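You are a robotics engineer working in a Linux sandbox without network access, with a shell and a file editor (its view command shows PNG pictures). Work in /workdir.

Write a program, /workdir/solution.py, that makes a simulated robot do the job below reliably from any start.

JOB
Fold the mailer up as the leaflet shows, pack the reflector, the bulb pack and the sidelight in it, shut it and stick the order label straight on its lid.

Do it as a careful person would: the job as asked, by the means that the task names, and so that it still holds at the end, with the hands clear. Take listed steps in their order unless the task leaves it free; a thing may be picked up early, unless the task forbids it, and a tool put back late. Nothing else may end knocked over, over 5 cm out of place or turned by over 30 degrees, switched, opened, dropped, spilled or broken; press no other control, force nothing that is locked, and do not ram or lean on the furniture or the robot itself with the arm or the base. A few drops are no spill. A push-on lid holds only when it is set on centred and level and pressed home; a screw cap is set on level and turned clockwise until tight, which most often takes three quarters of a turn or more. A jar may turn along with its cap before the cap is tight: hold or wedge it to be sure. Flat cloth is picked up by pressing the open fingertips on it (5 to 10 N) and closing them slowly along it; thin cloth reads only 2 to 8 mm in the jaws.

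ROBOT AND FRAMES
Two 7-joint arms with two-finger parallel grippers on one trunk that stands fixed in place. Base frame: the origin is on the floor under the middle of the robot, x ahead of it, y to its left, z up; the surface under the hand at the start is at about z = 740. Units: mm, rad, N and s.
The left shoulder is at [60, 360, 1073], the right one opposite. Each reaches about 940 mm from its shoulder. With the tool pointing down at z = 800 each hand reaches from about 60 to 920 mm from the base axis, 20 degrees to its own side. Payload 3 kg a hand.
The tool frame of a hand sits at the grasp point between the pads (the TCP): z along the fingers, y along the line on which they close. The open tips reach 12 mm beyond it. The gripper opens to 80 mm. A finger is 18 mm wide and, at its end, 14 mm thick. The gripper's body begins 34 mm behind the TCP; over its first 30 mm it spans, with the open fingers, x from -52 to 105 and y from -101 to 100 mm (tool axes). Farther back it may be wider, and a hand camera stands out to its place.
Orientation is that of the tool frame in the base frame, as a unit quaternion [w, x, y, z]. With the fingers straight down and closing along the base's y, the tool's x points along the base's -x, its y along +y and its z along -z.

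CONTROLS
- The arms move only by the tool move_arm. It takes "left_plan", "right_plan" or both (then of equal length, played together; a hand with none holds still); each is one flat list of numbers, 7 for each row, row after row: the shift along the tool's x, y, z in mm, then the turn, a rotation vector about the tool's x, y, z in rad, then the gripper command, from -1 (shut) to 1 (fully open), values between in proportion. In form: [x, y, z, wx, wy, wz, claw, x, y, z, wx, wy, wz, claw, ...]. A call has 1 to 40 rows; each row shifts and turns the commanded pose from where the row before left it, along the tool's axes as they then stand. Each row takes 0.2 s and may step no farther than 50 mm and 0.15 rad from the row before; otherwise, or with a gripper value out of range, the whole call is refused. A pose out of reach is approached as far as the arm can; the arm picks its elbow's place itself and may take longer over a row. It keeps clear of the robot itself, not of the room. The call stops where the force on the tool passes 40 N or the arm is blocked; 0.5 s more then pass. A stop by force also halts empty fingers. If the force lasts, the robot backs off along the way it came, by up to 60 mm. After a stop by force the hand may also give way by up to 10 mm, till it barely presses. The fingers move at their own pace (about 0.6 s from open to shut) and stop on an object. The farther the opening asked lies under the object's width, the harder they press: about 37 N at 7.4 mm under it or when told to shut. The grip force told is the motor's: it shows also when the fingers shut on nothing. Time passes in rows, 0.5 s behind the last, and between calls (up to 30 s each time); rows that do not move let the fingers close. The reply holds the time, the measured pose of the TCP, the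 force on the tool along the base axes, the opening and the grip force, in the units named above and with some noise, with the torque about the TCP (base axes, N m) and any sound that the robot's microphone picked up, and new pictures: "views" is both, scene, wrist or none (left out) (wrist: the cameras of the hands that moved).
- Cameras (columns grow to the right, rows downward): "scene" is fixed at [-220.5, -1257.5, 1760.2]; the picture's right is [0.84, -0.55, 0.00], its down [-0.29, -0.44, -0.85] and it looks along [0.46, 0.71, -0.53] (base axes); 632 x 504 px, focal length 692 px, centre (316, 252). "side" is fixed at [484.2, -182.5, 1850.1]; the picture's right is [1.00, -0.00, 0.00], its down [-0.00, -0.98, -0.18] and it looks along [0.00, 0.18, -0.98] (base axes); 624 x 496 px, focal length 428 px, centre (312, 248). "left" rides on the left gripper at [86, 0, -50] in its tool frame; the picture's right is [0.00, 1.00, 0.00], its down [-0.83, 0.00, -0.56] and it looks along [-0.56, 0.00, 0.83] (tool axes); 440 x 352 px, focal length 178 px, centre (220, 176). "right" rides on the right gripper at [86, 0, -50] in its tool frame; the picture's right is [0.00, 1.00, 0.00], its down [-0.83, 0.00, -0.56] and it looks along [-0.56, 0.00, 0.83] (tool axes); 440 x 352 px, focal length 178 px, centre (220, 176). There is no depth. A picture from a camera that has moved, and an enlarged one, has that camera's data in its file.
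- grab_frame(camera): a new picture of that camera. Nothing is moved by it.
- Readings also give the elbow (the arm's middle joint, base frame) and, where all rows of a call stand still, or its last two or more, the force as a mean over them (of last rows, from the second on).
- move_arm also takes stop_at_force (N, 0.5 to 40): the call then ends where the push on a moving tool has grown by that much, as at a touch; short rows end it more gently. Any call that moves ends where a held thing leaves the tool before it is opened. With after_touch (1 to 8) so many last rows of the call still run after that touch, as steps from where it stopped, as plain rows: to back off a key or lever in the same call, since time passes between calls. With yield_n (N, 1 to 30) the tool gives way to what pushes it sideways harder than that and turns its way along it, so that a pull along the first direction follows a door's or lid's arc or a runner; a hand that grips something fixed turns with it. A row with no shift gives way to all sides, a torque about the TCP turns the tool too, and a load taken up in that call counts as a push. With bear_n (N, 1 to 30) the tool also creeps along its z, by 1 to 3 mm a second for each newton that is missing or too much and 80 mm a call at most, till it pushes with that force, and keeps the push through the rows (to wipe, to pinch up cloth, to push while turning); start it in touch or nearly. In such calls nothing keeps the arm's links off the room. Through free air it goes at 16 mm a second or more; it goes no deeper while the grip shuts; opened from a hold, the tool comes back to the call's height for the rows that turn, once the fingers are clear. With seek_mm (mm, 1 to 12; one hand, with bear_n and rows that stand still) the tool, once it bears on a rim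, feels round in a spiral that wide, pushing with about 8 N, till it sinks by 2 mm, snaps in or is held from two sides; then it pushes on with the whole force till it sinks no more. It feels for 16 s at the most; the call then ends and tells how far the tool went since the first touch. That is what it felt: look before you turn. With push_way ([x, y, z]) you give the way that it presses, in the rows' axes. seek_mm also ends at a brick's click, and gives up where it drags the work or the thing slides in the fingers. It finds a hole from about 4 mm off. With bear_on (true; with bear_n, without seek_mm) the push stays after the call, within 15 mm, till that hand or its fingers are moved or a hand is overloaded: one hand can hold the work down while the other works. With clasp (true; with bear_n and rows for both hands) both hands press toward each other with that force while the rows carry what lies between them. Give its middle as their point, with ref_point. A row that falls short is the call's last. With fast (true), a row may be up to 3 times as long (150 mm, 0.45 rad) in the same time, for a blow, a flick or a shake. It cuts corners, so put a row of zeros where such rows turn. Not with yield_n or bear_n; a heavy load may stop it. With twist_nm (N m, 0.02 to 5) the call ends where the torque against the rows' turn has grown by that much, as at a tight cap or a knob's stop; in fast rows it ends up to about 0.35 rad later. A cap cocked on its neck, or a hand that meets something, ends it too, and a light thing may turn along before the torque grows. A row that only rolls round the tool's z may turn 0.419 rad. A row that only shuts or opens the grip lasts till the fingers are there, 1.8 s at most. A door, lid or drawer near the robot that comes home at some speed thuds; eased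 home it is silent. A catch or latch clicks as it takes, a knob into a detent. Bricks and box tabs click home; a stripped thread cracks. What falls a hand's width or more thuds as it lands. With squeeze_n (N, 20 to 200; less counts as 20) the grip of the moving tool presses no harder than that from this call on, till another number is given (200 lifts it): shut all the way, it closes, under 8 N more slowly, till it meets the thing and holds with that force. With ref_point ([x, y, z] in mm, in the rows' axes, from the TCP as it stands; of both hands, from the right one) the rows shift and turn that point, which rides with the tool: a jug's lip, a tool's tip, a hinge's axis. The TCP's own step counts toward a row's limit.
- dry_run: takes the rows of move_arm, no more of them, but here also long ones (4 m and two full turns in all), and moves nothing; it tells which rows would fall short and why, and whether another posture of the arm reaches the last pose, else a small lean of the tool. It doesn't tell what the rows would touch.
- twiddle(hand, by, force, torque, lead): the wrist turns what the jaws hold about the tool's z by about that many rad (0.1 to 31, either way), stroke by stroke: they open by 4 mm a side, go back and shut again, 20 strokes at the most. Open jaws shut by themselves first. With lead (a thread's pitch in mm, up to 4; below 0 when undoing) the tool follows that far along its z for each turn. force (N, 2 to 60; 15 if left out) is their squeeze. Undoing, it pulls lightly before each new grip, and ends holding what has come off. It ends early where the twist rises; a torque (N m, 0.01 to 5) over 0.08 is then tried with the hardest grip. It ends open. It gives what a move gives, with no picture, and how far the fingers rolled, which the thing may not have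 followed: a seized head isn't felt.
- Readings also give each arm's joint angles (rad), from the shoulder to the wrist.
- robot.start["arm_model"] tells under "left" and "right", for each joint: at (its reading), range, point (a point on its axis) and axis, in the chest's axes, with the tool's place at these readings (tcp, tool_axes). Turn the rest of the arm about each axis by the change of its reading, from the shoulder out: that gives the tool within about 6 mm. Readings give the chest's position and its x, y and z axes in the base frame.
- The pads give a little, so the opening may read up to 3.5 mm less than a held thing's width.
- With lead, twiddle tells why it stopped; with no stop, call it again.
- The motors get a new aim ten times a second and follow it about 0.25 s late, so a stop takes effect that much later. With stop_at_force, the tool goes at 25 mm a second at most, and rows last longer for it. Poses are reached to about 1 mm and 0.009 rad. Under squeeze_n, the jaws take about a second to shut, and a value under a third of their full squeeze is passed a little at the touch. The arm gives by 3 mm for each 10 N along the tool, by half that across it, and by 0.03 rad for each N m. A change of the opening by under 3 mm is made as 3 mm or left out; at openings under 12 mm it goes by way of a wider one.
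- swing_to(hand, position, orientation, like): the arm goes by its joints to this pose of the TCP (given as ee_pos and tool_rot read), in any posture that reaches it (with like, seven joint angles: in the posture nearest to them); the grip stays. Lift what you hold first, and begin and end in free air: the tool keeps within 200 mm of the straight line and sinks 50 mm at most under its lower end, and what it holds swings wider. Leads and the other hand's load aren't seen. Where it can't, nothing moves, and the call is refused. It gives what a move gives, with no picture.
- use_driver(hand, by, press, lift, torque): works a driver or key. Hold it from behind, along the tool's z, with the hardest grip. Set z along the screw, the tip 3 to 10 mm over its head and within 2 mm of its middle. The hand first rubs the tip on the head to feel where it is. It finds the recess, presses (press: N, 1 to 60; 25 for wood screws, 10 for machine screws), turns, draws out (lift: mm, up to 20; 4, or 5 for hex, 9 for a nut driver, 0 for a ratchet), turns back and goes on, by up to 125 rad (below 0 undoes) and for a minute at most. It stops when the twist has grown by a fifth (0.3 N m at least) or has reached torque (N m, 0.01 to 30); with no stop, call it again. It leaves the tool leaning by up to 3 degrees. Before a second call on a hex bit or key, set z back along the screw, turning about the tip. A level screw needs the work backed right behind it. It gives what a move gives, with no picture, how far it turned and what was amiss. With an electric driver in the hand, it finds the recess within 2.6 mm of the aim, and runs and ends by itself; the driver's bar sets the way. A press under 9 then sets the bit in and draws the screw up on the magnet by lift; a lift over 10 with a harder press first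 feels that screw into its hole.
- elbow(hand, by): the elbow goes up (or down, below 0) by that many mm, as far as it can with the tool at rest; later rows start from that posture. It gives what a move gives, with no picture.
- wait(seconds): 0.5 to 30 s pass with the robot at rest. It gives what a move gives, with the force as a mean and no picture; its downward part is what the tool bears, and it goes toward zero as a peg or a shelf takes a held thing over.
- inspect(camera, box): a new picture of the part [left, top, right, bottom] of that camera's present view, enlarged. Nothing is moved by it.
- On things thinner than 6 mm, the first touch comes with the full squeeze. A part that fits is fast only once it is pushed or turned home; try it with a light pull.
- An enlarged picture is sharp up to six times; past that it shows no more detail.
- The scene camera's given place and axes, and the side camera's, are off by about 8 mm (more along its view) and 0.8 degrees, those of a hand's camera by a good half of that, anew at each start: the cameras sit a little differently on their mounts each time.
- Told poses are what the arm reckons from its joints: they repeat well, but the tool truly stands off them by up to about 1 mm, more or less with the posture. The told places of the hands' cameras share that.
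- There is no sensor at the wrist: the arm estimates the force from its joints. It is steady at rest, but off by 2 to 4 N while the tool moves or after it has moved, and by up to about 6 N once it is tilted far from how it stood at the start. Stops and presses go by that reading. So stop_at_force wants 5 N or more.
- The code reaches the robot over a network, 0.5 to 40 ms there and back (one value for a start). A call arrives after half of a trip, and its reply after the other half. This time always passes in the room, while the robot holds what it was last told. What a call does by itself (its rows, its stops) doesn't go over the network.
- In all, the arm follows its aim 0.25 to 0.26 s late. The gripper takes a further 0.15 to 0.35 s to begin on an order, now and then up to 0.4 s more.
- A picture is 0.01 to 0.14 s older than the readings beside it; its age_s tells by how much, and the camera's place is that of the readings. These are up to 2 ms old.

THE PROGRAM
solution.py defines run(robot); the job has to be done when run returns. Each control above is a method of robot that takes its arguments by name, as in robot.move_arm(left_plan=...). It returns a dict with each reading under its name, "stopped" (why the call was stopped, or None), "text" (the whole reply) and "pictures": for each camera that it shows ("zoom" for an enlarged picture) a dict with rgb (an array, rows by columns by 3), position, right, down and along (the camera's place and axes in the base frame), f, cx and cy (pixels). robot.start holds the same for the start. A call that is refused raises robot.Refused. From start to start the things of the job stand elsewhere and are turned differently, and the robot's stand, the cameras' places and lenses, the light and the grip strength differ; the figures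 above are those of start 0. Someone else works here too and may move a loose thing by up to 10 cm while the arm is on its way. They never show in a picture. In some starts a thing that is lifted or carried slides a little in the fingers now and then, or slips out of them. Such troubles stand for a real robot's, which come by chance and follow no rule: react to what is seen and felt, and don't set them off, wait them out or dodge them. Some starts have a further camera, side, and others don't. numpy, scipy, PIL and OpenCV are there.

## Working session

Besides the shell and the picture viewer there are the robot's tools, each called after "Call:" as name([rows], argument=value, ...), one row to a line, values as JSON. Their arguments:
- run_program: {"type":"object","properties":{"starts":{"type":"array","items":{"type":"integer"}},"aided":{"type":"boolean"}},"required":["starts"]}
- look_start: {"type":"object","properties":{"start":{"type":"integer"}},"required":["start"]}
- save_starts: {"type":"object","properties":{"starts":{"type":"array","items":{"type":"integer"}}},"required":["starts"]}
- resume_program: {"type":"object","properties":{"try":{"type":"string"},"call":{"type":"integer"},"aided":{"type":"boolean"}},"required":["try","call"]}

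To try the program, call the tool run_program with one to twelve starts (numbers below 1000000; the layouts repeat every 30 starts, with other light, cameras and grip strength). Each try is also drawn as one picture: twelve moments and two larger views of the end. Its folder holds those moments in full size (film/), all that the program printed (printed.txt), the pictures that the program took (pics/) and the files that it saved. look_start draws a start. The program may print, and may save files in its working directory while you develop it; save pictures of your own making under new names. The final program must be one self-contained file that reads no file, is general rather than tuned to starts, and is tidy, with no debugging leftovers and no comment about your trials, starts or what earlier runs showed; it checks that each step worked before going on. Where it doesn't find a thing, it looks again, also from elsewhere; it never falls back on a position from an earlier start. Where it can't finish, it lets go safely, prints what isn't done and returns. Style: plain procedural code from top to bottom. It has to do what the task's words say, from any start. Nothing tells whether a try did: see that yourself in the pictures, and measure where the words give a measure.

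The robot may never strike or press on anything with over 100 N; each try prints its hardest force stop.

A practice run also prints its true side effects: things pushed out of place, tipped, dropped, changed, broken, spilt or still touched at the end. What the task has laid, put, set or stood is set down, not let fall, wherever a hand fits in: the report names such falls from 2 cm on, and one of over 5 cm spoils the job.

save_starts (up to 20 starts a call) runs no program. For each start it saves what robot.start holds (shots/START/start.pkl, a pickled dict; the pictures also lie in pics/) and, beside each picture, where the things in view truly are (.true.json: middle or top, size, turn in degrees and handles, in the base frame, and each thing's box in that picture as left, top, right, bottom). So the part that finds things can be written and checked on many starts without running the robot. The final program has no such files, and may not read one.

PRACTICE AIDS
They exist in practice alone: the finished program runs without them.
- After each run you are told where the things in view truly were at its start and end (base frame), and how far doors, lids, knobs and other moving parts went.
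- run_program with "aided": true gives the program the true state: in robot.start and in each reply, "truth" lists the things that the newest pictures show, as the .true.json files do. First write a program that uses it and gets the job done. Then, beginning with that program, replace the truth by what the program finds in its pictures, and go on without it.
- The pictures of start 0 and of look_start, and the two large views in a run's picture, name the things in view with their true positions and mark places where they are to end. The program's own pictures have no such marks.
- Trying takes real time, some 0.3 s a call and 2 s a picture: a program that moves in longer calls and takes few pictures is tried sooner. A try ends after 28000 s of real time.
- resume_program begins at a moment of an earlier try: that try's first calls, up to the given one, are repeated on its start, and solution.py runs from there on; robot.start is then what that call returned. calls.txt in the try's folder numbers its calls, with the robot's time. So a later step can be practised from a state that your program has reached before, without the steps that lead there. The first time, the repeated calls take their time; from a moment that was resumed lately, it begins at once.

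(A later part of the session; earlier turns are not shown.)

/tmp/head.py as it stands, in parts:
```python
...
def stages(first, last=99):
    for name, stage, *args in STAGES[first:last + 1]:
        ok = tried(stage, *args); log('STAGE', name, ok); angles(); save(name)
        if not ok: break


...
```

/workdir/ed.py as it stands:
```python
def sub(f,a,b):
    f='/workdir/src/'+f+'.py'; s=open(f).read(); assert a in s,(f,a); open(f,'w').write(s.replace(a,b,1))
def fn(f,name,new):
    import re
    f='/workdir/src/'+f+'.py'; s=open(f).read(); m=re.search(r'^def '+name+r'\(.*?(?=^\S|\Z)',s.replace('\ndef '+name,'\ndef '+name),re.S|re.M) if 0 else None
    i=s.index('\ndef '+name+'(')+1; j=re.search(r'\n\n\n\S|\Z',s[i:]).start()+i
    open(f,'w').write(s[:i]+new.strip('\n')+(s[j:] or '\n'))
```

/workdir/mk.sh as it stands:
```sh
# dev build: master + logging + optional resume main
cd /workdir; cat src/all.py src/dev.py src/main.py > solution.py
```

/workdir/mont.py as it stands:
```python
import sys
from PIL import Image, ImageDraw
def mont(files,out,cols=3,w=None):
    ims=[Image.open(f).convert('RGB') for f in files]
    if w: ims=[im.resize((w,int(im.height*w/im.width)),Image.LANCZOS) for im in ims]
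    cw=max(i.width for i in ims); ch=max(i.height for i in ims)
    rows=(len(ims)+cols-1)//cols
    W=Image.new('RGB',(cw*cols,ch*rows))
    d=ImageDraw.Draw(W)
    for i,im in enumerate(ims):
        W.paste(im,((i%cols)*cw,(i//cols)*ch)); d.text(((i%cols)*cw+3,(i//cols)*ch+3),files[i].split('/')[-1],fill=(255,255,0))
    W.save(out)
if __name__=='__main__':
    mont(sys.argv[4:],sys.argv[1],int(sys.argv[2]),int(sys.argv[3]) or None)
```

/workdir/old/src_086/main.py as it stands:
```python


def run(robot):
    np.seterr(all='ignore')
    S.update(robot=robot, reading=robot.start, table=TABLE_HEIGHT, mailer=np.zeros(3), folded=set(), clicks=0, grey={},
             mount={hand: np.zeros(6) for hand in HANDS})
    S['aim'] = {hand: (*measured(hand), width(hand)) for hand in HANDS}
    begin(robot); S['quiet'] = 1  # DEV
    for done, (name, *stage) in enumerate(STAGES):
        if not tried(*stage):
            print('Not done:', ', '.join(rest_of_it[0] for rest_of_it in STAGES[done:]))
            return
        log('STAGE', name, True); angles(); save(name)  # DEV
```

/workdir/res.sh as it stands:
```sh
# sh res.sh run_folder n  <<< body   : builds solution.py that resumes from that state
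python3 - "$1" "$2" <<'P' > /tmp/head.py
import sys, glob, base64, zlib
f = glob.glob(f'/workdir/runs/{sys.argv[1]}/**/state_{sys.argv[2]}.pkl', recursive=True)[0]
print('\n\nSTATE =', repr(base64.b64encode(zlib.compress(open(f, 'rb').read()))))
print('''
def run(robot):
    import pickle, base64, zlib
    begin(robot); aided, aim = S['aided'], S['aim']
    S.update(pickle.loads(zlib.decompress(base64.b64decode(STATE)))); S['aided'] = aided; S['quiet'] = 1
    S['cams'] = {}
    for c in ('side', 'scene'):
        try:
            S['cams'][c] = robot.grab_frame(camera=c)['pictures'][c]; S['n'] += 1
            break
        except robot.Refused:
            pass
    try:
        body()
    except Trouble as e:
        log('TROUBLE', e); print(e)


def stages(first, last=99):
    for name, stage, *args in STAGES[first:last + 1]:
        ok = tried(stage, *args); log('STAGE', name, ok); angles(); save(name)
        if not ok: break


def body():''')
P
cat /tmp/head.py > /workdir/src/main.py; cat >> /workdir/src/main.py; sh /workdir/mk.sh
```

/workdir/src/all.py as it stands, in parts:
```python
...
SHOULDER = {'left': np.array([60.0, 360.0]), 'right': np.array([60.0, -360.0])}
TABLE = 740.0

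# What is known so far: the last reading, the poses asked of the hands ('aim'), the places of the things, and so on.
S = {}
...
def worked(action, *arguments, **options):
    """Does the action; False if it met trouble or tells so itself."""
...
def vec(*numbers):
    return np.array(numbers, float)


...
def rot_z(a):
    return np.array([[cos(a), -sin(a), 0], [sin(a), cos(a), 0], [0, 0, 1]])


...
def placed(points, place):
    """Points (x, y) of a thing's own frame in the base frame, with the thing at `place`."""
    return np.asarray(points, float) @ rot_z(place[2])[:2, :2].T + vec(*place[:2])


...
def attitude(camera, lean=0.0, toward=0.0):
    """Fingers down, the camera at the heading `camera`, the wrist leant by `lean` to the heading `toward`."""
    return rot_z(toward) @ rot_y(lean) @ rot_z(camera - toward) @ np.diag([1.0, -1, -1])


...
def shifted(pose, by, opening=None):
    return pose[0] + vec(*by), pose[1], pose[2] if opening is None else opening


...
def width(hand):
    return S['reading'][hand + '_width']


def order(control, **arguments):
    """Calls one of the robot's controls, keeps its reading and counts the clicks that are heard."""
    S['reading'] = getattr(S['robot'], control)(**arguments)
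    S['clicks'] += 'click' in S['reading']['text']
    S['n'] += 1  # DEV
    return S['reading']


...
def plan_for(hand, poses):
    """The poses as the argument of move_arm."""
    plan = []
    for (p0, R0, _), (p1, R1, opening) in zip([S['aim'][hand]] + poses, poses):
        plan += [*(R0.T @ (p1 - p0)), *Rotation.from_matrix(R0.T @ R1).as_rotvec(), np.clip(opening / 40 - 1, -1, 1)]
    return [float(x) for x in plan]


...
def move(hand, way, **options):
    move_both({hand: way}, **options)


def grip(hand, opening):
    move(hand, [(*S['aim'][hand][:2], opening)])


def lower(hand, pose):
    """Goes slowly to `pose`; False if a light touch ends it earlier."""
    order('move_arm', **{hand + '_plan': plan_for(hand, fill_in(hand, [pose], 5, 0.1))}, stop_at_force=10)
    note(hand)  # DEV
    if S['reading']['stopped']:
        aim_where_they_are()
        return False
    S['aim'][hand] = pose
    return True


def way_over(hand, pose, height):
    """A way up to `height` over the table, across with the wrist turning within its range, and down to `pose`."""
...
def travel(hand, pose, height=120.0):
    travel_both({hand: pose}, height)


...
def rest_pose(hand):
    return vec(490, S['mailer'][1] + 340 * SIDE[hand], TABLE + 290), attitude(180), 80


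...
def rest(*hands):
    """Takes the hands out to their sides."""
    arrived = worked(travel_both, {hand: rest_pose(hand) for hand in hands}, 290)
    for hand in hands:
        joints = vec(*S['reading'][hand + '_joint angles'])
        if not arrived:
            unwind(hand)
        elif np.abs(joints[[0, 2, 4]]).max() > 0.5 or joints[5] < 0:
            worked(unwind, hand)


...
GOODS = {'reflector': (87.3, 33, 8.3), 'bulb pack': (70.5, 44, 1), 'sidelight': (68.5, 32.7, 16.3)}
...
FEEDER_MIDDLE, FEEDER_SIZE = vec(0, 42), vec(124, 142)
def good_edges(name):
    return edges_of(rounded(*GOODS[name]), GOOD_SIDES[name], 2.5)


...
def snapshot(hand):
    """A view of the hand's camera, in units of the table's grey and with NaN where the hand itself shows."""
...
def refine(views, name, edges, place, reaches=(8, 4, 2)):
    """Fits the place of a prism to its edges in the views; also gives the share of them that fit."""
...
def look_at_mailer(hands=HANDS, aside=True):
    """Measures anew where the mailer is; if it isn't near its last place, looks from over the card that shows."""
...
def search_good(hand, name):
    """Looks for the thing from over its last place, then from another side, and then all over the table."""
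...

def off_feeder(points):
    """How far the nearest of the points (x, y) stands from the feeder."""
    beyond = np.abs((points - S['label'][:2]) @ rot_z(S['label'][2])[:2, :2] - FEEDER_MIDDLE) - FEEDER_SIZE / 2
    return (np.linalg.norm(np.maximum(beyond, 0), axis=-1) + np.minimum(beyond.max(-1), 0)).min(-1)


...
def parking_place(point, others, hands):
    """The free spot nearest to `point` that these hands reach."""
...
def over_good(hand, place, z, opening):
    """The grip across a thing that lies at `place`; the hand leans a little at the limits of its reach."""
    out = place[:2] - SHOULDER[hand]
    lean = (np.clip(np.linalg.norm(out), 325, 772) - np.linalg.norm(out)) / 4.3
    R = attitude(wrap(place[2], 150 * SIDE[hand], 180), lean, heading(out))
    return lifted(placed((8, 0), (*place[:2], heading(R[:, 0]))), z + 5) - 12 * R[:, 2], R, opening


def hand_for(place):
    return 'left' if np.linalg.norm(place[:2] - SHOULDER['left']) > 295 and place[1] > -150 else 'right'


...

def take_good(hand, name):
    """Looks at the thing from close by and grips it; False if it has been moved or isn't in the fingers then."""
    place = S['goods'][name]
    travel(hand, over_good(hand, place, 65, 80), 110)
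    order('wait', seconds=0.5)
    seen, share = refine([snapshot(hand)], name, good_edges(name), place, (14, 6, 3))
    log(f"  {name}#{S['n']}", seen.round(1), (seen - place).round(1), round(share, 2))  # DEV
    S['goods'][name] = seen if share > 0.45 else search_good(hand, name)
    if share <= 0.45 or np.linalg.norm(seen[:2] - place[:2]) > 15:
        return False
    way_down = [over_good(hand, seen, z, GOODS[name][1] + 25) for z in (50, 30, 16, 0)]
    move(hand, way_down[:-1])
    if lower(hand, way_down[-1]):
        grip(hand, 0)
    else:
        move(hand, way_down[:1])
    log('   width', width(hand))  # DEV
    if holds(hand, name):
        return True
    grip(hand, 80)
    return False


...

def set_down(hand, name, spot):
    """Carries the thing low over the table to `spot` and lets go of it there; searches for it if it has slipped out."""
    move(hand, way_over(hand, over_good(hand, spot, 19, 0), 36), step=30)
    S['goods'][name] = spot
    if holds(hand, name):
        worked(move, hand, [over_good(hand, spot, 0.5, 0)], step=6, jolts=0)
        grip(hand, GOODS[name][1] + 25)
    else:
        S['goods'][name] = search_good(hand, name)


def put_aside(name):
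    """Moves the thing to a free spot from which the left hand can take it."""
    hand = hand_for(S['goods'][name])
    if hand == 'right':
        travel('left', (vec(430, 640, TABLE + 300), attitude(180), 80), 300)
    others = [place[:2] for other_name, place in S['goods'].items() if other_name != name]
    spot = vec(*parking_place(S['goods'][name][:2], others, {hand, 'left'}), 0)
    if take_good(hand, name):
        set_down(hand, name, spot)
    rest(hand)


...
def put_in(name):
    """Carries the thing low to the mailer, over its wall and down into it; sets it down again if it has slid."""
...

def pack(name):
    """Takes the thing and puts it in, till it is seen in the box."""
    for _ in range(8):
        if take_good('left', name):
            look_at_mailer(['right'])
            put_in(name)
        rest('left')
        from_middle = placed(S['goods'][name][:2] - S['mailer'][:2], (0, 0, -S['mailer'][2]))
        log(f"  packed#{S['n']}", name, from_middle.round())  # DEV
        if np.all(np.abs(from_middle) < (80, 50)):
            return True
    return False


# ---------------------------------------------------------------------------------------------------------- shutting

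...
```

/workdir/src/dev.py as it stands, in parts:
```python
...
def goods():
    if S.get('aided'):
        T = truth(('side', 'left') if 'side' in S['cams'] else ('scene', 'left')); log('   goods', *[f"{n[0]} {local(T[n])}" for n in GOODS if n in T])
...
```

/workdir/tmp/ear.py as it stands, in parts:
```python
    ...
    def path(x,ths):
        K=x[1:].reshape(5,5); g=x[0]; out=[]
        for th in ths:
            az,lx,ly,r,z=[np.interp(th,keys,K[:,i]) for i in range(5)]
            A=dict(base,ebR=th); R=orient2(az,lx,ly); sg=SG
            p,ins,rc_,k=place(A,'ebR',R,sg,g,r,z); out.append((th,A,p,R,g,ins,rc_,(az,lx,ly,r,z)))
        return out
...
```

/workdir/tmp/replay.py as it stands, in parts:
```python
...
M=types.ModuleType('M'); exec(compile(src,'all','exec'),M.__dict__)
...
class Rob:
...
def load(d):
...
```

View /workdir/tmp/m.png

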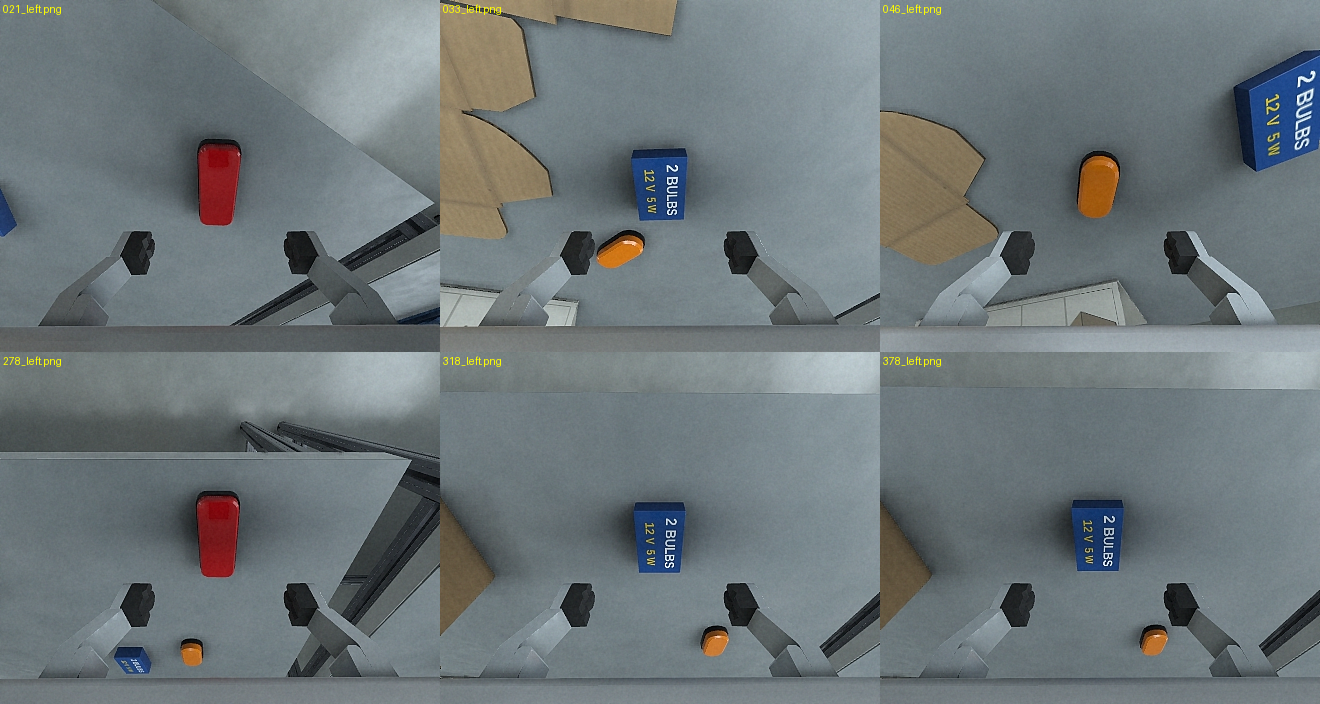

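```bash
cd /workdir && cp src/all.py old/all_094.py && python3 - <<'E'
from ed import *
sub('all','''def lower(hand, pose):''','''def limit_squeeze(hand, newtons):
    order('move_arm', **{hand + '_plan': plan_for(hand, [S['aim'][hand]])}, squeeze_n=newtons)


def lower(hand, pose):''')
fn('all','off_feeder','''
def off_box(points, place, size, middle=(0, 0)):
    """How far the nearest of the points (x, y) stands from a rectangle of a thing at `place`."""
    beyond = np.abs((points - place[:2]) @ rot_z(place[2])[:2, :2] - middle) - vec(*size[:2]) / 2
    return (np.linalg.norm(np.maximum(beyond, 0), axis=-1) + np.minimum(beyond.max(-1), 0)).min(-1)


def off_feeder(points):
    return off_box(points, S['label'], FEEDER_SIZE, FEEDER_MIDDLE)
''')
fn('all','holds','''
def span(name, turn):
    """The thing's size between the fingers in a grip across it (turn 0) or lengthwise (turn 90)."""
    return GOODS[name][0 if turn else 1]


def holds(hand, name, turn=0):
    return abs(width(hand) - span(name, turn)) < 6


def has_finger_room(name, turn=0):
    """Do the open fingers fit round the thing, clear of the other goods?"""
    ys = np.linspace(span(name, turn) / 2, min(span(name, turn) / 2 + 12.5, 40) + 14, 3)
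    fingers = placed([(x, y) for x in (-17, 0, 17) for y in (*ys, *-ys)], S['goods'][name] + (0, 0, turn))
    clear = [off_box(fingers, S['goods'][thing], GOODS[thing]) > 4 for thing in GOODS if thing != name]
    return span(name, turn) < 75 and all(clear)


def is_packed(name):
    from_middle = placed(S['goods'][name][:2] - S['mailer'][:2], (0, 0, -S['mailer'][2]))
    return bool(np.all(np.abs(from_middle) < (80, 50)))
''')
fn('all','take_good','''
def take_good(hand, name, turn=0):
    """Looks at the thing from close by and grips it gently; False if it has been moved or isn't in the fingers then."""
    place = S['goods'][name]
    travel(hand, over_good(hand, place + (0, 0, turn), 65, 80), 110)
    limit_squeeze(hand, GENTLE_SQUEEZE)
    seen, share = refine([snapshot(hand)], name, good_edges(name), place, (14, 6, 3))
    log(f"  {name}#{S['n']}", turn, seen.round(1), (seen - place).round(1), round(share, 2))  # DEV
    S['goods'][name] = seen if share > 0.35 else search_good(hand, name)
    if share <= 0.35 or np.linalg.norm(seen[:2] - place[:2]) > 15:
        return False
    way_down = [over_good(hand, seen + (0, 0, turn), z, span(name, turn) + 25) for z in (50, 30, 16, 0)]
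    move(hand, way_down[:-1])
    if not lower(hand, way_down[-1]):
        move(hand, way_down[:1])
        S['goods'].update({thing: search_good(hand, thing) for thing in GOODS if not is_packed(thing)})
        return False
    move(hand, [shifted(way_down[-1], (0, 0, 0), 0)] * 3)
    log('   width', width(hand), S['reading'][hand + '_grip_force'])  # DEV
    if not holds(hand, name, turn):
        grip(hand, 80)
        return False
    return True
''')
fn('all','set_down','''
def set_down(hand, name, spot, turn=0):
    """Carries the thing low over the table to `spot` and lets go of it there; searches for it if it has slipped out."""
    move(hand, way_over(hand, over_good(hand, spot, 19, 0), 36), step=30)
    S['goods'][name] = spot + (0, 0, turn)
    if holds(hand, name, turn):
        worked(move, hand, [over_good(hand, spot, 0.5, 0)], step=6, jolts=0)
        move(hand, [shifted(S['aim'][hand], (0, 0, 0), span(name, turn) + 25)] * 3)
    else:
        S['goods'][name] = search_good(hand, name)
''')
fn('all','put_aside','''
def put_aside(wanted):
    """Moves the thing, or a neighbour that leaves the fingers no room, to a free spot in reach of the left hand."""
    apart = {name: np.linalg.norm(place[:2] - S['goods'][wanted][:2]) for name, place in S['goods'].items()}
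    grips = [(name, turn) for turn in (0, 90) for name in sorted(GOODS, key=apart.get) if apart[name] < 105]
    name, turn = max(grips, key=lambda choice: has_finger_room(*choice))
    hand = hand_for(S['goods'][name])
    if hand == 'right':
        travel('left', (vec(430, 640, TABLE + 300), attitude(180), 80), 300)
    others = [place[:2] for thing, place in S['goods'].items() if thing != name]
    spot = vec(*parking_place(S['goods'][name][:2], others, {hand, 'left'}), 0)
    if take_good(hand, name, turn):
        set_down(hand, name, spot, turn)
    put_away(hand)
''')
fn('all','pack','''
def pack(name):
    """Takes the thing and puts it in, till it is seen in the box."""
    for _ in range(8):
        if not has_finger_room(name):
            put_aside(name)
        if take_good('left', name):
            look_at_mailer(['right'])
            put_in(name)
        rest('left')
        log(f"  packed#{S['n']}", name, is_packed(name))  # DEV
        if is_packed(name):
            return True
    return False
''')
sub('all','    put_away(hand)\n','    rest(hand)\n')
sub('all','''    """Takes the hands out to their sides."""
    arrived = worked(travel_both, {hand: rest_pose(hand) for hand in hands}, 290)
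    for hand in hands:
''','''    """Takes the empty hands out to their sides."""
    arrived = worked(travel_both, {hand: rest_pose(hand) for hand in hands}, 290)
    for hand in hands:
        limit_squeeze(hand, FULL_SQUEEZE)
''')
sub('all','''TABLE = 740.0
''','''TABLE = 740.0
GENTLE_SQUEEZE, FULL_SQUEEZE = 20, 200
''')
E
grep -n "def limit_squeeze" -A3 src/all.py
```

```text
213:def limit_squeeze(hand, newtons):
214-    order('move_arm', **{hand + '_plan': plan_for(hand, [S['aim'][hand]])}, squeeze_n=newtons)
215-
216-
```

```bash
cd /workdir && python3 - <<'E'
from ed import *
sub('all',"    move(hand, [shifted(way_down[-1], (0, 0, 0), 0)] * 3)\n","    grip(hand, 0)\n")
sub('all',"        move(hand, [shifted(S['aim'][hand], (0, 0, 0), span(name, turn) + 25)] * 3)\n","        grip(hand, span(name, turn) + 25)\n")
sub('all',"        if take_good('left', name):\n            look_at","        elif take_good('left', name):\n            look_at")
E
: > src/main.py; sh mk.sh; python3 -c "import solution"; cat tmp/verdict.sh
```

```text
# last stage and end state of each start of the latest run
k=$(ls /workdir/runs | tail -1 | cut -d_ -f1)
for d in /workdir/runs/${k}_start*; do echo "== $(basename $d) $(grep STAGE $d/log.txt | tail -1) | $(grep 'label fit' $d/log.txt | tail -1)"; grep -E "TROUBLE|False|stopped|reach|thud|search${1:+|$1}" $d/log.txt | grep -v "left the tool" | sed 's/stopped in row/STOP/; s/the force on the tool passed its limit/force/; s/; the commanded p.*//; s/out of reach, approached as far as the arm can/OOR/; s/array//g; s/np.float64//g' | cut -c1-${W:-160}; done
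```

Call:
run_program(starts=[55,39])

```text
start 55: the program ran to its end; ended at 872 s after 409 calls; force stops 0; side effects: none; picture: runs/096_start55/film.png
truly, at the start (base frame, mm): mailer middle [521.0, -92.0, 741.0], turned -90.0 degrees; reflector middle [542.0, 337.0, 748.0], turned 28.0 degrees; mailer inside top [525.0, -92.0, 743.0], turned -90.0 degrees; bulb pack middle [676.0, 141.0, 748.0], turned 12.0 degrees; sidelight middle [781.0, 110.0, 748.0], turned 143.0 degrees; order label middle [545.0, -471.0, 816.0], turned -82.0 degrees; mailer left inner wall middle [521.0, 97.0, 741.0], turned to -0.0 degrees (shut 90.0, open 0.0); mailer left wall top middle [521.0, 63.0, 741.0], turned to -0.0 degrees (shut 90.0, open 0.0); mailer left outer wall middle [521.0, 28.0, 741.0], turned to -0.0 degrees (shut 90.0, open 0.0); mailer left front ear middle [440.0, 16.0, 741.0], turned to -0.0 degrees (shut 90.0, open 0.0); mailer right inner wall middle [521.0, -281.0, 741.0], turned to -0.0 degrees (shut 90.0, open 0.0); mailer left back ear middle [603.0, 16.0, 741.0], turned to 0.0 degrees (shut 90.0, open 0.0); mailer right wall top middle [521.0, -247.0, 741.0], turned to -0.0 degrees (shut 90.0, open 0.0); mailer right outer wall middle [521.0, -212.0, 741.0], turned to -0.0 degrees (shut 90.0, open 0.0); mailer right back ear middle [602.0, -200.0, 741.0], turned to 0.0 degrees (shut 90.0, open 0.0); label feeder middle [599.0, -463.0, 777.0], turned -82.0 degrees
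truly, at the end (base frame, mm): mailer middle [562.0, 6.0, 741.0], turned -91.0 degrees; mailer inside top [566.0, 6.0, 743.0], turned -91.0 degrees; bulb pack middle [569.0, -30.0, 751.0], turned 0.0 degrees; sidelight middle [569.0, 14.0, 751.0], turned 179.0 degrees; order label middle [561.0, -15.0, 804.0], turned -91.0 degrees; label feeder middle [599.0, -463.0, 777.0], turned -82.0 degrees; mailer right wall top middle [561.0, -79.0, 805.0], turned to 88.0 degrees (shut 90.0, open 0.0); mailer left wall top middle [562.0, 92.0, 805.0], turned to 89.0 degrees (shut 90.0, open 0.0); mailer right outer wall middle [561.0, -82.0, 773.0], turned to 89.6 degrees (shut 90.0, open 0.0); mailer left front ear middle [533.0, 92.0, 772.0], turned to 89.5 degrees (shut 90.0, open 0.0); mailer left outer wall middle [562.0, 95.0, 773.0], turned to 89.6 degrees (shut 90.0, open 0.0); mailer right inner wall middle [561.0, -75.0, 774.0], turned to 91.4 degrees (shut 90.0, open 0.0); mailer right lid wing middle [563.0, -70.0, 779.0], turned to 91.6 degrees (shut 90.0, open 0.0); mailer left inner wall middle [562.0, 88.0, 774.0], turned to 90.4 degrees (shut 90.0, open 0.0); mailer left lid wing middle [564.0, 82.0, 779.0], turned to 92.2 degrees (shut 90.0, open 0.0); mailer right back ear middle [589.0, -79.0, 771.0], turned to 89.5 degrees (shut 90.0, open 0.0)
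truly, parts that move: mailer left inner wall turns from 90 (shut) to 0 (open) degrees: -0 at the start, -0 to 112.1 on the way, 90.4 at the end; mailer left wall top turns from 90 (shut) to 0 (open) degrees: -0 at the start, -0.3 to 97.8 on the way, 89 at the end; mailer left outer wall turns from 90 (shut) to 0 (open) degrees: -0 at the start, -0 to 90.5 on the way, 89.6 at the end; mailer left front ear turns from 90 (shut) to 0 (open) degrees: -0 at the start, -20.5 to 157.8 on the way, 89.5 at the end; mailer right inner wall turns from 90 (shut) to 0 (open) degrees: -0 at the start, -0 to 118.9 on the way, 91.4 at the end; mailer left back ear turns from 90 (shut) to 0 (open) degrees: 0 at the start, -6 to 138.9 on the way, 89.5 at the end; mailer right wall top turns from 90 (shut) to 0 (open) degrees: -0 at the start, -0 to 98.1 on the way, 88 at the end; mailer right outer wall turns from 90 (shut) to 0 (open) degrees: -0 at the start, -0 to 90.4 on the way, 89.6 at the end
Done: finding the things
Done: making room
Done: the front wall
Done: the back wall
Done: the right ears
Done: the left ears
Done: the left side wall
Done: the right side wall
Done: packing the reflector
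Done: packing the bulb pack
Done: packing the sidelight
Done: the left wing
Done: the right wing
Done: shutting the lid
Done: the label

start 39: the program ran to its end; ended at 953 s after 458 calls; force stops 1, the hardest at 40 N; side effects: none; picture: runs/096_start39/film.png
truly, at the start (base frame, mm): mailer middle [402.0, -63.0, 741.0], turned -112.0 degrees; reflector middle [281.0, 283.0, 748.0], turned -68.0 degrees; mailer inside top [406.0, -64.0, 743.0], turned -112.0 degrees; bulb pack middle [515.0, 328.0, 748.0], turned -128.0 degrees; sidelight middle [400.0, 285.0, 748.0], turned 153.0 degrees; order label middle [424.0, -430.0, 816.0], turned -84.0 degrees; mailer left inner wall middle [474.0, 112.0, 741.0], turned to -0.0 degrees (shut 90.0, open 0.0); mailer left wall top middle [461.0, 80.0, 741.0], turned to -0.0 degrees (shut 90.0, open 0.0); mailer right lid wing middle [516.0, -218.0, 741.0], turned to 0.0 degrees (shut 90.0, open 0.0); mailer right back ear middle [436.0, -193.0, 741.0], turned to 0.0 degrees (shut 90.0, open 0.0); mailer left outer wall middle [448.0, 48.0, 741.0], turned to -0.0 degrees (shut 90.0, open 0.0); mailer lid middle [554.0, -126.0, 741.0], turned to -0.0 degrees (shut 90.0, open 0.0); mailer back wall middle [479.0, -95.0, 741.0], turned to -0.0 degrees (shut 90.0, open 0.0); mailer left front ear middle [367.0, 68.0, 741.0], turned to -0.0 degrees (shut 90.0, open 0.0); mailer tuck flap middle [626.0, -155.0, 741.0], turned to -0.0 degrees (shut 90.0, open 0.0); mailer left back ear middle [518.0, 5.0, 741.0], turned to 0.0 degrees (shut 90.0, open 0.0)
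truly, at the end (base frame, mm): mailer middle [500.0, 24.0, 741.0], turned -90.0 degrees; reflector middle [505.0, 69.0, 751.0], turned 178.0 degrees; mailer inside top [504.0, 24.0, 743.0], turned -90.0 degrees; bulb pack middle [508.0, -12.0, 751.0], turned 180.0 degrees; order label middle [499.0, 3.0, 804.0], turned -92.0 degrees; label feeder middle [478.0, -425.0, 777.0], turned -84.0 degrees; mailer left wall top middle [501.0, 109.0, 804.0], turned to 94.8 degrees (shut 90.0, open 0.0); mailer right wall top middle [500.0, -61.0, 804.0], turned to 90.6 degrees (shut 90.0, open 0.0); mailer left outer wall middle [501.0, 112.0, 773.0], turned to 89.6 degrees (shut 90.0, open 0.0); mailer right outer wall middle [500.0, -65.0, 773.0], turned to 89.6 degrees (shut 90.0, open 0.0); mailer left front ear middle [472.0, 109.0, 772.0], turned to 89.4 degrees (shut 90.0, open 0.0); mailer right lid wing middle [501.0, -53.0, 779.0], turned to 89.2 degrees (shut 90.0, open 0.0); mailer right front ear middle [470.0, -61.0, 772.0], turned to 89.4 degrees (shut 90.0, open 0.0); mailer left lid wing middle [502.0, 100.0, 779.0], turned to 91.9 degrees (shut 90.0, open 0.0); mailer left inner wall middle [501.0, 105.0, 773.0], turned to 84.5 degrees (shut 90.0, open 0.0); mailer right inner wall middle [500.0, -58.0, 774.0], turned to 88.7 degrees (shut 90.0, open 0.0)
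truly, parts that move: mailer left inner wall turns from 90 (shut) to 0 (open) degrees: -0 at the start, -0 to 118.4 on the way, 84.5 at the end; mailer left wall top turns from 90 (shut) to 0 (open) degrees: -0 at the start, -0.5 to 97.8 on the way, 94.8 at the end; mailer right lid wing turns from 90 (shut) to 0 (open) degrees: 0 at the start, 0 to 153.2 on the way, 89.2 at the end; mailer right back ear turns from 90 (shut) to 0 (open) degrees: 0 at the start, -7 to 139 on the way, 89.5 at the end; mailer left outer wall turns from 90 (shut) to 0 (open) degrees: -0 at the start, -1.8 to 90.5 on the way, 89.6 at the end; mailer lid turns from 90 (shut) to 0 (open) degrees: -0 at the start, -0.7 to 91.5 on the way, 91.5 at the end; mailer back wall turns from 90 (shut) to 0 (open) degrees: -0 at the start, -0 to 139.6 on the way, 91.1 at the end; mailer left front ear turns from 90 (shut) to 0 (open) degrees: -0 at the start, -21.6 to 155.1 on the way, 89.4 at the end
Done: finding the things
Done: making room
Done: the front wall
Done: the back wall
Done: the right ears
Done: the left ears
Done: the left side wall
Done: the right side wall
Done: packing the reflector
Done: packing the bulb pack
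Done: packing the sidelight
Done: the left wing
Done: the right wing
Done: shutting the lid
Done: the label
```

```bash
cd /workdir && W=130 sh tmp/verdict.sh 'width|pack#|reflector#|sidelight#|in hand|packed'
```

```text
== 096_start39 STAGE the label True |   label fit [-2.9 -1.  -2. ] 0.77
  bulb pack#18 0 [515.  327.   51.5] [-1.  -1.   1.5] 1.0
   width 0.0 0.9
  bulb pack#27 0 [515.  327.   51.5] [0. 0. 0.] 0.0
  search bulb pack [484. 240.  50.] 0.8857143
  sidelight#34 0 [399.3 286.  -27.5] [-0.7 -2.   2.5] 1.0
   width 34.0 17.3
  reflector#46 0 [280.5 281.7 -67.7] [ 0.5 -2.3  2.3] 1.0
   width 34.6 17.8
  bulb pack#58 0 [485.3 237.   55.5] [ 0.3 -2.5  0.2] 1.0
   width 42.9 17.3
  reflector#69 0 [364.9 210.3  -0.1] [ 0.9  0.3 -0.1] 1.0
   width 34.3 18.0
#171 t309 l p -24 202 74 e -9.2 -11.3 0.5 F 3 1 -1 w12 STOP 28 (right hand): force at 4
#171 t309 r p -188 0 4 e -0.3 -0.5 -4.6 F 0 -0 2 w66 STOP 28 (right hand): force at 4
#257 t568 l p -87 -5 33 e -0.7 -0.8 -5.6 F -0 1 -1 w18 q 1.4 0.6 -0.7 2.4 0.3 0.4 0.5  left hand OOR: row 1 (row 1: the arm can't 
#288 t642 r p 86 -6 31 e 1.6 -0.3 -4.4 F 1 0 1 w18 q 1.5 0.7 -0.7 2.3 0.4 0.5 0.6  right hand OOR: row 1 (row 1: the arm can't tak
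  reflector#303 0 [499.6 436.4  -0.5] [ 0.6  1.4 -0.5] 1.0
   width 34.3 18.2
   in hand#312 reflector [-7.2  0.1  0.8] 0.46 34.3
   in hand#314 reflector [-7.4 -0.1 -0.4] 0.55 34.3
  search reflector [500.  64.   0.] 0.85749376
  packed#322 reflector True
  bulb pack#325 0 [589.2 300.1   0.3] [0.2 0.1 0.3] 1.0
   width 42.9 17.6
   in hand#334 bulb pack [-5.4  0.1 -0.2] 0.36 42.9
   in hand#336 bulb pack [-5.5  0.2 -0.3] 0.35 42.9
  search bulb pack [500. -16.   0.] 0.8294931
  packed#344 bulb pack True
  sidelight#347 0 [393.7 389.2  -0.7] [-0.3 -0.8 -0.7] 0.98
   width 34.0 17.4
   in hand#356 sidelight [-5.9  0.2  0.2] 0.66 34.0
   in hand#358 sidelight [-6.2  0.5 -0.6] 0.58 34.0
  search sidelight [504.  28. -10.] 0.7908497
  packed#367 sidelight True
== 096_start55 STAGE the label True |   label fit [-1.2 -1.7 -0.9] 0.67
  reflector#18 0 [540.6 337.   27.6] [ 0.6  1.  -2.4] 1.0
   width 34.3 18.3
  bulb pack#29 0 [674.3 140.9  12.4] [-1.7  0.9  2.4] 1.0
   width 42.8 18.0
  sidelight#40 0 [779.4 111.3 -37.2] [-0.6 -0.7 -7.2] 1.0
   width 34.0 16.8
  reflector#257 0 [517.5 406.   -0.8] [-0.5  1.  -0.8] 1.0
   width 34.5 17.4
   in hand#266 reflector [-6.5 -0.5  0.2] 0.66 34.5
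   in hand#268 reflector [-7.2 -0.7  0.5] 0.8 34.5
  search reflector [564.  52.   0.] 0.8722359
  packed#276 reflector True
  bulb pack#279 0 [787.5 255.4  -0.2] [-0.5  0.4 -0.2] 1.0
   width 43.0 17.2
   in hand#288 bulb pack [-6.8 -0.8 -0.1] 0.52 42.8
   in hand#290 bulb pack [-6.4 -0.1 -0. ] 0.55 42.8
  search bulb pack [564. -36.   0.] 0.7373272
  packed#298 bulb pack True
  sidelight#301 0 [758.  361.   -1.1] [-0.   1.  -1.1] 1.0
   width 34.2 17.3
   in hand#310 sidelight [-7.7 -0.4 -0.4] 0.78 34.2
   in hand#312 sidelight [-7.2 -0.6 -0.1] 0.92 34.2
  search sidelight [568.  12. -10.] 0.7712417
  packed#321 sidelight True
```

```bash
cd /workdir && for n in reflector "bulb pack" sidelight; do echo $n; grep -h "in hand#[0-9]* $n" runs/0[89]*/log.txt | awk '{print $(NF-1)}' | sort -n | tr '\n' ' '; echo; done; grep -h "label fit\|held label\|  label#" runs/0[89]*/log.txt | sort | awk '{print $1,$2,$NF}' | sed 's/#[0-9]*//' | awk '{a[$1 ($1=="label"&&$2=="fit"?"fit":"")]=a[$1 ($1=="label"&&$2=="fit"?"fit":"")]" "$NF} END{for(k in a) print k, a[k]}'; grep -h "look#" runs/09*/log.txt runs/08[4-9]*/log.txt | awk '{print $NF}' | sort -n | head -40 | tr '\n' ' '; ls runs/096_start39/state*
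```

```text
reflector
0.0 0.39 0.45 0.46 0.52 0.52 0.52 0.55 0.55 0.6 0.6 0.62 0.62 0.62 0.62 0.62 0.64 0.64 0.65 0.65 0.66 0.68 0.69 0.7 0.71 0.71 0.75 0.76 0.76 0.78 0.78 0.78 0.78 0.79 0.79 0.8 0.8 0.8 0.8 0.8 0.81 0.81 0.81 0.81 0.82 0.82 0.82 0.82 0.82 0.82 0.84 0.84 0.84 0.84 0.84 0.85 0.85 0.86 0.86 
bulb pack
0.33 0.35 0.36 0.45 0.45 0.47 0.47 0.47 0.47 0.48 0.48 0.48 0.48 0.48 0.48 0.49 0.49 0.49 0.49 0.49 0.49 0.5 0.5 0.52 0.53 0.53 0.55 0.55 0.55 0.56 0.57 0.57 0.59 0.59 0.6 0.6 0.6 0.62 0.62 0.62 0.63 0.63 0.63 0.64 0.64 0.64 0.64 0.64 0.64 0.65 0.66 0.66 0.67 0.69 0.69 0.71 0.71 0.73 
sidelight
0.58 0.58 0.61 0.62 0.64 0.66 0.67 0.7 0.72 0.72 0.72 0.73 0.75 0.75 0.75 0.77 0.77 0.77 0.77 0.77 0.77 0.78 0.78 0.78 0.78 0.78 0.78 0.78 0.8 0.8 0.8 0.8 0.8 0.81 0.81 0.81 0.81 0.81 0.83 0.83 0.83 0.83 0.84 0.84 0.84 0.84 0.84 0.84 0.88 0.88 0.88 0.89 0.89 0.91 0.92 0.92 0.95 0.97 
labelfit  0.65 0.69 0.72 0.65 0.74 0.49 0.77 0.66 0.66 0.7 0.61 0.54 0.7 0.7 0.67 0.74 0.64 0.78 0.74 0.62 0.57 0.65 0.66 0.71 0.66 0.67 0.65 0.71 0.77
label  1.0 1.0 1.0 1.0 1.0 1.0 1.0 1.0 0.98 0.98 1.0 0.98 1.0 1.0 1.0 1.0 0.98 0.98 1.0 1.0 1.0 1.0 1.0 1.0 1.0 1.0 1.0 0.97 1.0
held  0.91 0.86 0.93 0.9 0.91 0.88 0.91 0.91 0.88 0.88 0.91 0.91 0.91 0.91 0.78 0.9 0.88 0.79 0.91 0.91 0.91 0.79 0.91 0.91 0.88 0.86 0.88 0.86 0.91
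None None None None None None None None None None None None None None None None None None None None None None None None None None None None np.float64(-0.0)) np.float64(-0.0)) np.float64(-0.0)) np.float64(-0.0)) np.float64(-0.0)) np.float64(-0.0)) np.float64(-0.0)) np.float64(-0.0)) np.float64(-0.0)) np.float64(-0.0)) np.float64(-0.0)) np.float64(-0.0)) runs/096_start39/state_15.pkl
runs/096_start39/state_153.pkl
runs/096_start39/state_184.pkl
runs/096_start39/state_217.pkl
runs/096_start39/state_238.pkl
runs/096_start39/state_269.pkl
runs/096_start39/state_300.pkl
runs/096_start39/state_322.pkl
runs/096_start39/state_344.pkl
runs/096_start39/state_367.pkl
runs/096_start39/state_384.pkl
runs/096_start39/state_400.pkl
runs/096_start39/state_426.pkl
runs/096_start39/state_458.pkl
runs/096_start39/state_78.pkl
```

```bash
cd /workdir && sed -n 298,303p runs/096_start39/calls.txt; sh res.sh 096_start39 300 <<'E'
    old = S['goods']['bulb pack'].copy()
    assert take_good('left', 'bulb pack', 90)
    set_down('left', 'bulb pack', vec(505, 383.4, 90), 90)
    rest('left'); goods()
    S['goods']['bulb pack'] = old
    stages(8, 8)
    log(S['goods'])
    assert take_good('left', 'sidelight', 90)
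    set_down('left', 'sidelight', S['goods']['bulb pack'] + (5, 50, 90), 90)
    rest('left'); goods()
    stages(9, 10)
E
```

```text
298 658.2 s move_arm
299 658.9 s move_arm
300 661.6 s swing_to
301 663.5 s move_arm
302 664.2 s move_arm
303 664.2 s grab_frame
```

Call:
resume_program(try="096_start39", call=300, aided=true)

```text
start 39: the program ran to its end; ended at 868 s after 158 calls; force stops 1, the hardest at 40 N; side effects: none; picture: runs/097_start39/film.png
truly, at the start (base frame, mm): mailer middle [402.0, -63.0, 741.0], turned -112.0 degrees; reflector middle [281.0, 283.0, 748.0], turned -68.0 degrees; mailer inside top [406.0, -64.0, 743.0], turned -112.0 degrees; bulb pack middle [515.0, 328.0, 748.0], turned -128.0 degrees; sidelight middle [400.0, 285.0, 748.0], turned 153.0 degrees; order label middle [424.0, -430.0, 816.0], turned -84.0 degrees; mailer left inner wall middle [474.0, 112.0, 741.0], turned to -0.0 degrees (shut 90.0, open 0.0); mailer left wall top middle [461.0, 80.0, 741.0], turned to -0.0 degrees (shut 90.0, open 0.0); mailer right lid wing middle [516.0, -218.0, 741.0], turned to 0.0 degrees (shut 90.0, open 0.0); mailer right back ear middle [436.0, -193.0, 741.0], turned to 0.0 degrees (shut 90.0, open 0.0); mailer left outer wall middle [448.0, 48.0, 741.0], turned to -0.0 degrees (shut 90.0, open 0.0); mailer lid middle [554.0, -126.0, 741.0], turned to -0.0 degrees (shut 90.0, open 0.0); mailer back wall middle [479.0, -95.0, 741.0], turned to -0.0 degrees (shut 90.0, open 0.0); mailer left front ear middle [367.0, 68.0, 741.0], turned to -0.0 degrees (shut 90.0, open 0.0); mailer tuck flap middle [626.0, -155.0, 741.0], turned to -0.0 degrees (shut 90.0, open 0.0); mailer left back ear middle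 [518.0, 5.0, 741.0], turned to 0.0 degrees (shut 90.0, open 0.0)
truly, at the end (base frame, mm): mailer middle [495.0, 20.0, 741.0], turned -92.0 degrees; reflector middle [501.0, 66.0, 751.0], turned 178.0 degrees; mailer inside top [499.0, 20.0, 743.0], turned -92.0 degrees; bulb pack middle [502.0, -18.0, 751.0], turned -2.0 degrees; sidelight middle [502.0, 27.0, 751.0], turned -4.0 degrees; order label middle [424.0, -430.0, 816.0], turned -84.0 degrees; label feeder middle [478.0, -425.0, 777.0], turned -84.0 degrees; mailer right lid wing middle [542.0, -81.0, 854.0], turned to 0.1 degrees (shut 90.0, open 0.0); mailer left lid wing middle [549.0, 119.0, 854.0], turned to -0.2 degrees (shut 90.0, open 0.0); mailer right wall top middle [492.0, -65.0, 804.0], turned to 90.9 degrees (shut 90.0, open 0.0); mailer left wall top middle [498.0, 105.0, 804.0], turned to 91.9 degrees (shut 90.0, open 0.0); mailer tuck flap middle [533.0, 19.0, 930.0], turned to 22.2 degrees (shut 90.0, open 0.0); mailer right outer wall middle [492.0, -68.0, 773.0], turned to 89.6 degrees (shut 90.0, open 0.0); mailer left outer wall middle [498.0, 109.0, 773.0], turned to 89.6 degrees (shut 90.0, open 0.0); mailer left front ear middle [469.0, 106.0, 772.0], turned to 89.4 degrees (shut 90.0, open 0.0); mailer right inner wall middle [492.0, -61.0, 774.0], turned to 88.4 degrees (shut 90.0, open 0.0)
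truly, parts that move: mailer left inner wall turns from 90 (shut) to 0 (open) degrees: -0 at the start, -0 to 118.4 on the way, 87.5 at the end; mailer left wall top turns from 90 (shut) to 0 (open) degrees: -0 at the start, -0.5 to 97.8 on the way, 91.9 at the end; mailer right lid wing turns from 90 (shut) to 0 (open) degrees: 0 at the start, 0 to 0.1 on the way, 0.1 at the end; mailer right back ear turns from 90 (shut) to 0 (open) degrees: 0 at the start, -7 to 139 on the way, 89.4 at the end; mailer left outer wall turns from 90 (shut) to 0 (open) degrees: -0 at the start, -1.8 to 90.5 on the way, 89.6 at the end; mailer lid turns from 90 (shut) to 0 (open) degrees: -0 at the start, -0 to 10.6 on the way, 0.6 at the end; mailer back wall turns from 90 (shut) to 0 (open) degrees: -0 at the start, -0 to 139.6 on the way, 90.5 at the end; mailer left front ear turns from 90 (shut) to 0 (open) degrees: -0 at the start, -21.6 to 155.1 on the way, 89.4 at the end
```

```bash
cd /workdir && : > src/main.py; grep -v "^SAVE\|^   #" runs/097_start39/log.txt | sed 's/array//g; s/np.float64//g' | cut -c1-190
```

```text
  bulb pack#304 90 [590.3 302.8   0.3] [1.3 2.8 0.3] 0.98
   width 68.6 17.2
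   goods r (([-416.,  -10.,    8.]), -89, 0) b (([-361.,   -5.,    8.]), -88, 0) s (([-365., -115.,    8.]), -89, 0)
  reflector#317 0 [499.8 436.5  -0.4] [ 0.8  1.5 -0.4] 1.0
#319 t685 l p -416 -19 17 e -0.4 -0.1 4.5 F -2 2 0 w57 stopped in row 4 (left hand): the force on the tool changed by as much as w
  search reflector [500. 436.   0.] 0.96068794
  search bulb pack [504. 380.   0.] 0.43317968
  search sidelight [392. 388.   0.] 0.81072545
  packed#328 reflector False
  bulb pack#331 90 [504.4 393.9  -0.6] [-0.4 11.4 -1. ] 0.6
   width 68.3 18.3
  packed#341 reflector False
  reflector#344 0 [500.1 436.1  -0.9] [-0.2 -1.1 -0.2] 1.0
   width 34.6 16.7
  look#349 [495.8  20.5 -92. ] moved [-0.   0.4  0.1] 0.99
   in hand#353 reflector [-7.  -0.3  1.3] 0.48 34.6
   in hand#355 reflector [-6.7 -0.   0.6] 0.51 34.6
   goods r (([-46.,   4.,  11.]), -90, 0) b (([-328.,   80.,    8.]), 3, 0) s (([-365., -114.,    8.]), -89, 0)
  search reflector [504.  68.   0.] 0.8968059
  packed#367 reflector True
STAGE packing the reflector True
{'reflector': ([501.67,  66.42,  -2.02]), 'bulb pack': ([574., 345.,  90.]), 'sidelight': ([394.31, 390.19,  -0.21])}
  sidelight#371 90 [394.7 391.1  -1.3] [ 0.4  0.9 -1.1] 0.92
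   width 68.3 18.5
#376 t758 l p -375 64 15 e -1.6 -1.4 -9.8 F -3 -4 24 w69 
   goods r (([-46.,   4.,  11.]), -90, 0) b (([-327.,   80.,    8.]), 3, 0) s (([-378.,   74.,   19.]), 4, 19)
  bulb pack#385 0 [577.6 345.8  90.2] [3.6 0.8 0.2] 0.16
  search bulb pack [584. 344. -90.] 0.70506907
  packed#391 bulb pack False
  bulb pack#394 0 [587.3 346.4 -89.3] [-0.2  0.6  0.1] 0.73
   width 42.9 16.9
  packed#405 bulb pack False
  bulb pack#408 0 [662.  314.4  -0.6] [-2.  -0.6 -0.6] 1.0
   width 42.9 18.5
  look#413 [496.   20.8 -92. ] moved [ 0.2  0.4 -0.1] 0.98
   in hand#417 bulb pack [-6.9  0.4 -0.3] 0.37 42.6
   in hand#419 bulb pack [-6.8  0.8 -0.3] 0.37 42.6
   goods r (([-45.,   3.,  11.]), -90, 0) b (([39.,  7., 11.]), 90, 0) s (([-378.,   71.,    8.]), 4, 0)
  search bulb pack [500. -20.   0.] 0.8248847
  packed#430 bulb pack True
STAGE packing the bulb pack True
  sidelight#434 0 [580.2 397.9 271.9] [1.2 2.9 1.9] 1.0
   width 34.0 17.3
  look#439 [496.3  21.3 -91.9] moved [0.3 0.5 0.1] 0.99
   in hand#443 sidelight [-6.5  0.4 -1.8] 0.67 34.0
   in hand#445 sidelight [-6.3  0.5 -1.8] 0.56 34.0
   goods r (([-45.,   3.,  11.]), -90, 0) b (([39.,  7., 11.]), 90, 0) s (([-6.,  6., 11.]), 88, 0)
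  search sidelight [504.  28. -10.] 0.8300653
  packed#457 sidelight True
STAGE packing the sidelight True
```

```bash
cd /workdir && ls runs/097_start39/pics | grep png | tr '\n' ' '; head -3 runs/097_start39/calls.txt; cat > tmp/closeups.py <<'E'
from replay import *
import cv2, pickle
src0=M.likeness
def variant(k, clip):
    def f(name, rgb):
        L=src0(name,rgb)
        if name=='bulb pack' and rgb.shape[:2]==(352,440):
            if clip: L=np.clip(L,0,1)
            if k: 
                nan=np.isnan(L); L=cv2.morphologyEx(np.nan_to_num(L),cv2.MORPH_CLOSE,np.ones((k,k))); L[nan]=np.nan
        return L
    return f
S=M.S; rng=np.random.default_rng(0)
V=((0,0),(5,0),(7,0),(0,1),(5,1),(9,1)); tot=np.zeros((len(V),3))
for d in sorted(glob.glob('/workdir/runs/0[89]*')):
    if not os.path.exists(d+'/log.txt'): continue
    lg=open(d+'/log.txt').read(); st=sorted(glob.glob(d+'/state_*.pkl'))
    if not st: continue
    for m in re.finditer(r'^  bulb pack#(\d+) (?:\d+ )?\[([^\]]*)\] \[([^\]]*)\] (\S+)',lg,re.M):
        seen=np.array(m.group(2).split(),float); share=float(m.group(4))
        if share<0.9: continue
        P=pickle.load(open(st[0],'rb')); S.clear(); S.update(P)
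        best=None
        for f in glob.glob(d+'/pics/*_left.json'):
            j=json.load(open(f)); p=np.array(j['position'])
            if abs(p[2]-874)<12 and abs(np.linalg.norm(p[:2]-seen[:2])-92)<12:
                S['robot']=Rob(d); S['robot'].f['left']=[f[:-4]+'png']; v=M.snapshot('left'); M.likeness=src0
                if M.refine([v],'bulb pack',M.good_edges('bulb pack'),seen,(3,))[1]>0.88: best=v; break
        if best is None: continue
        offs=rng.uniform(-1,1,(8,3))*(8,8,8)
        for i,(k,clip) in enumerate(V):
            M.likeness=variant(k,clip)
            for o in offs:
                p,s=M.refine([best],'bulb pack',M.good_edges('bulb pack'),seen+o,(14,6,3))
                bad=np.abs(p-seen).max()>2.5
                tot[i]+=(1,bad,bad and s>0.35)
print(V); print(tot)
E
cd tmp && timeout 500 python3 closeups.py 2>&1 | tail
```

```text
349_side.png 352_left.png 361_side.png 362_left.png 365_left.png 370_left.png 372_left.png 375_left.png 380_left.png 393_left.png 398_right.png 402_left.png 405_left.png 408_side.png 410_side.png 411_left.png 414_left.png 418_side.png 421_left.png 431_side.png 432_left.png 436_left.png 438_left.png 445_left.png 459_left.png 465_right.png 469_left.png 471_left.png 474_side.png 476_side.png 477_left.png 480_left.png 483_side.png 486_left.png 491_right.png 495_left.png 497_left.png 501_side.png 503_side.png 504_left.png 507_left.png 511_side.png 1 4.0 s move_arm
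2 4.0 s grab_frame
3 4.0 s grab_frame
((0, 0), (5, 0), (7, 0), (0, 1), (5, 1), (9, 1))
[[552.   0.   0.]
 [552.   0.   0.]
 [552.   0.   0.]
 [552.   0.   0.]
 [552.   0.   0.]
 [552.   0.   0.]]
```

```bash
cd /workdir && python3 mont.py tmp/m.png 3 440 runs/097_start39/pics/{365,370,380}_left.png; cat > tmp/c2.py <<'E'
exec(open('closeups.py').read().split('S=M.S;')[0]); S=M.S
d='/workdir/runs/097_start39'; S.update(pickle.load(open('/workdir/runs/096_start39/state_300.pkl','rb')))
S['robot']=Rob(d); S['robot'].f['left']=[d+'/pics/380_left.png']; v=M.snapshot('left')
for k,clip in ((0,0),(5,0),(7,0),(0,1),(5,1),(9,1)):
    M.likeness=variant(k,clip); print(k,clip,M.refine([v],'bulb pack',M.good_edges('bulb pack'),M.vec(504.8,382.5,0.4),(14,6,3)))
E
cd tmp; python3 c2.py
```

```text
0 0 (array([504.4, 393.9,  -0.6]), np.float64(0.6046511627906976))
5 0 (array([504.4, 393.8,  -0.7]), np.float64(0.5930232558139535))
7 0 (array([504.4, 393.8,  -0.7]), np.float64(0.5930232558139535))
0 1 (array([504.5, 384.1,   0.1]), np.float64(0.686046511627907))
5 1 (array([504.5, 384.1,   0.1]), np.float64(0.686046511627907))
9 1 (array([504.5, 384.1,   0.1]), np.float64(0.686046511627907))
```

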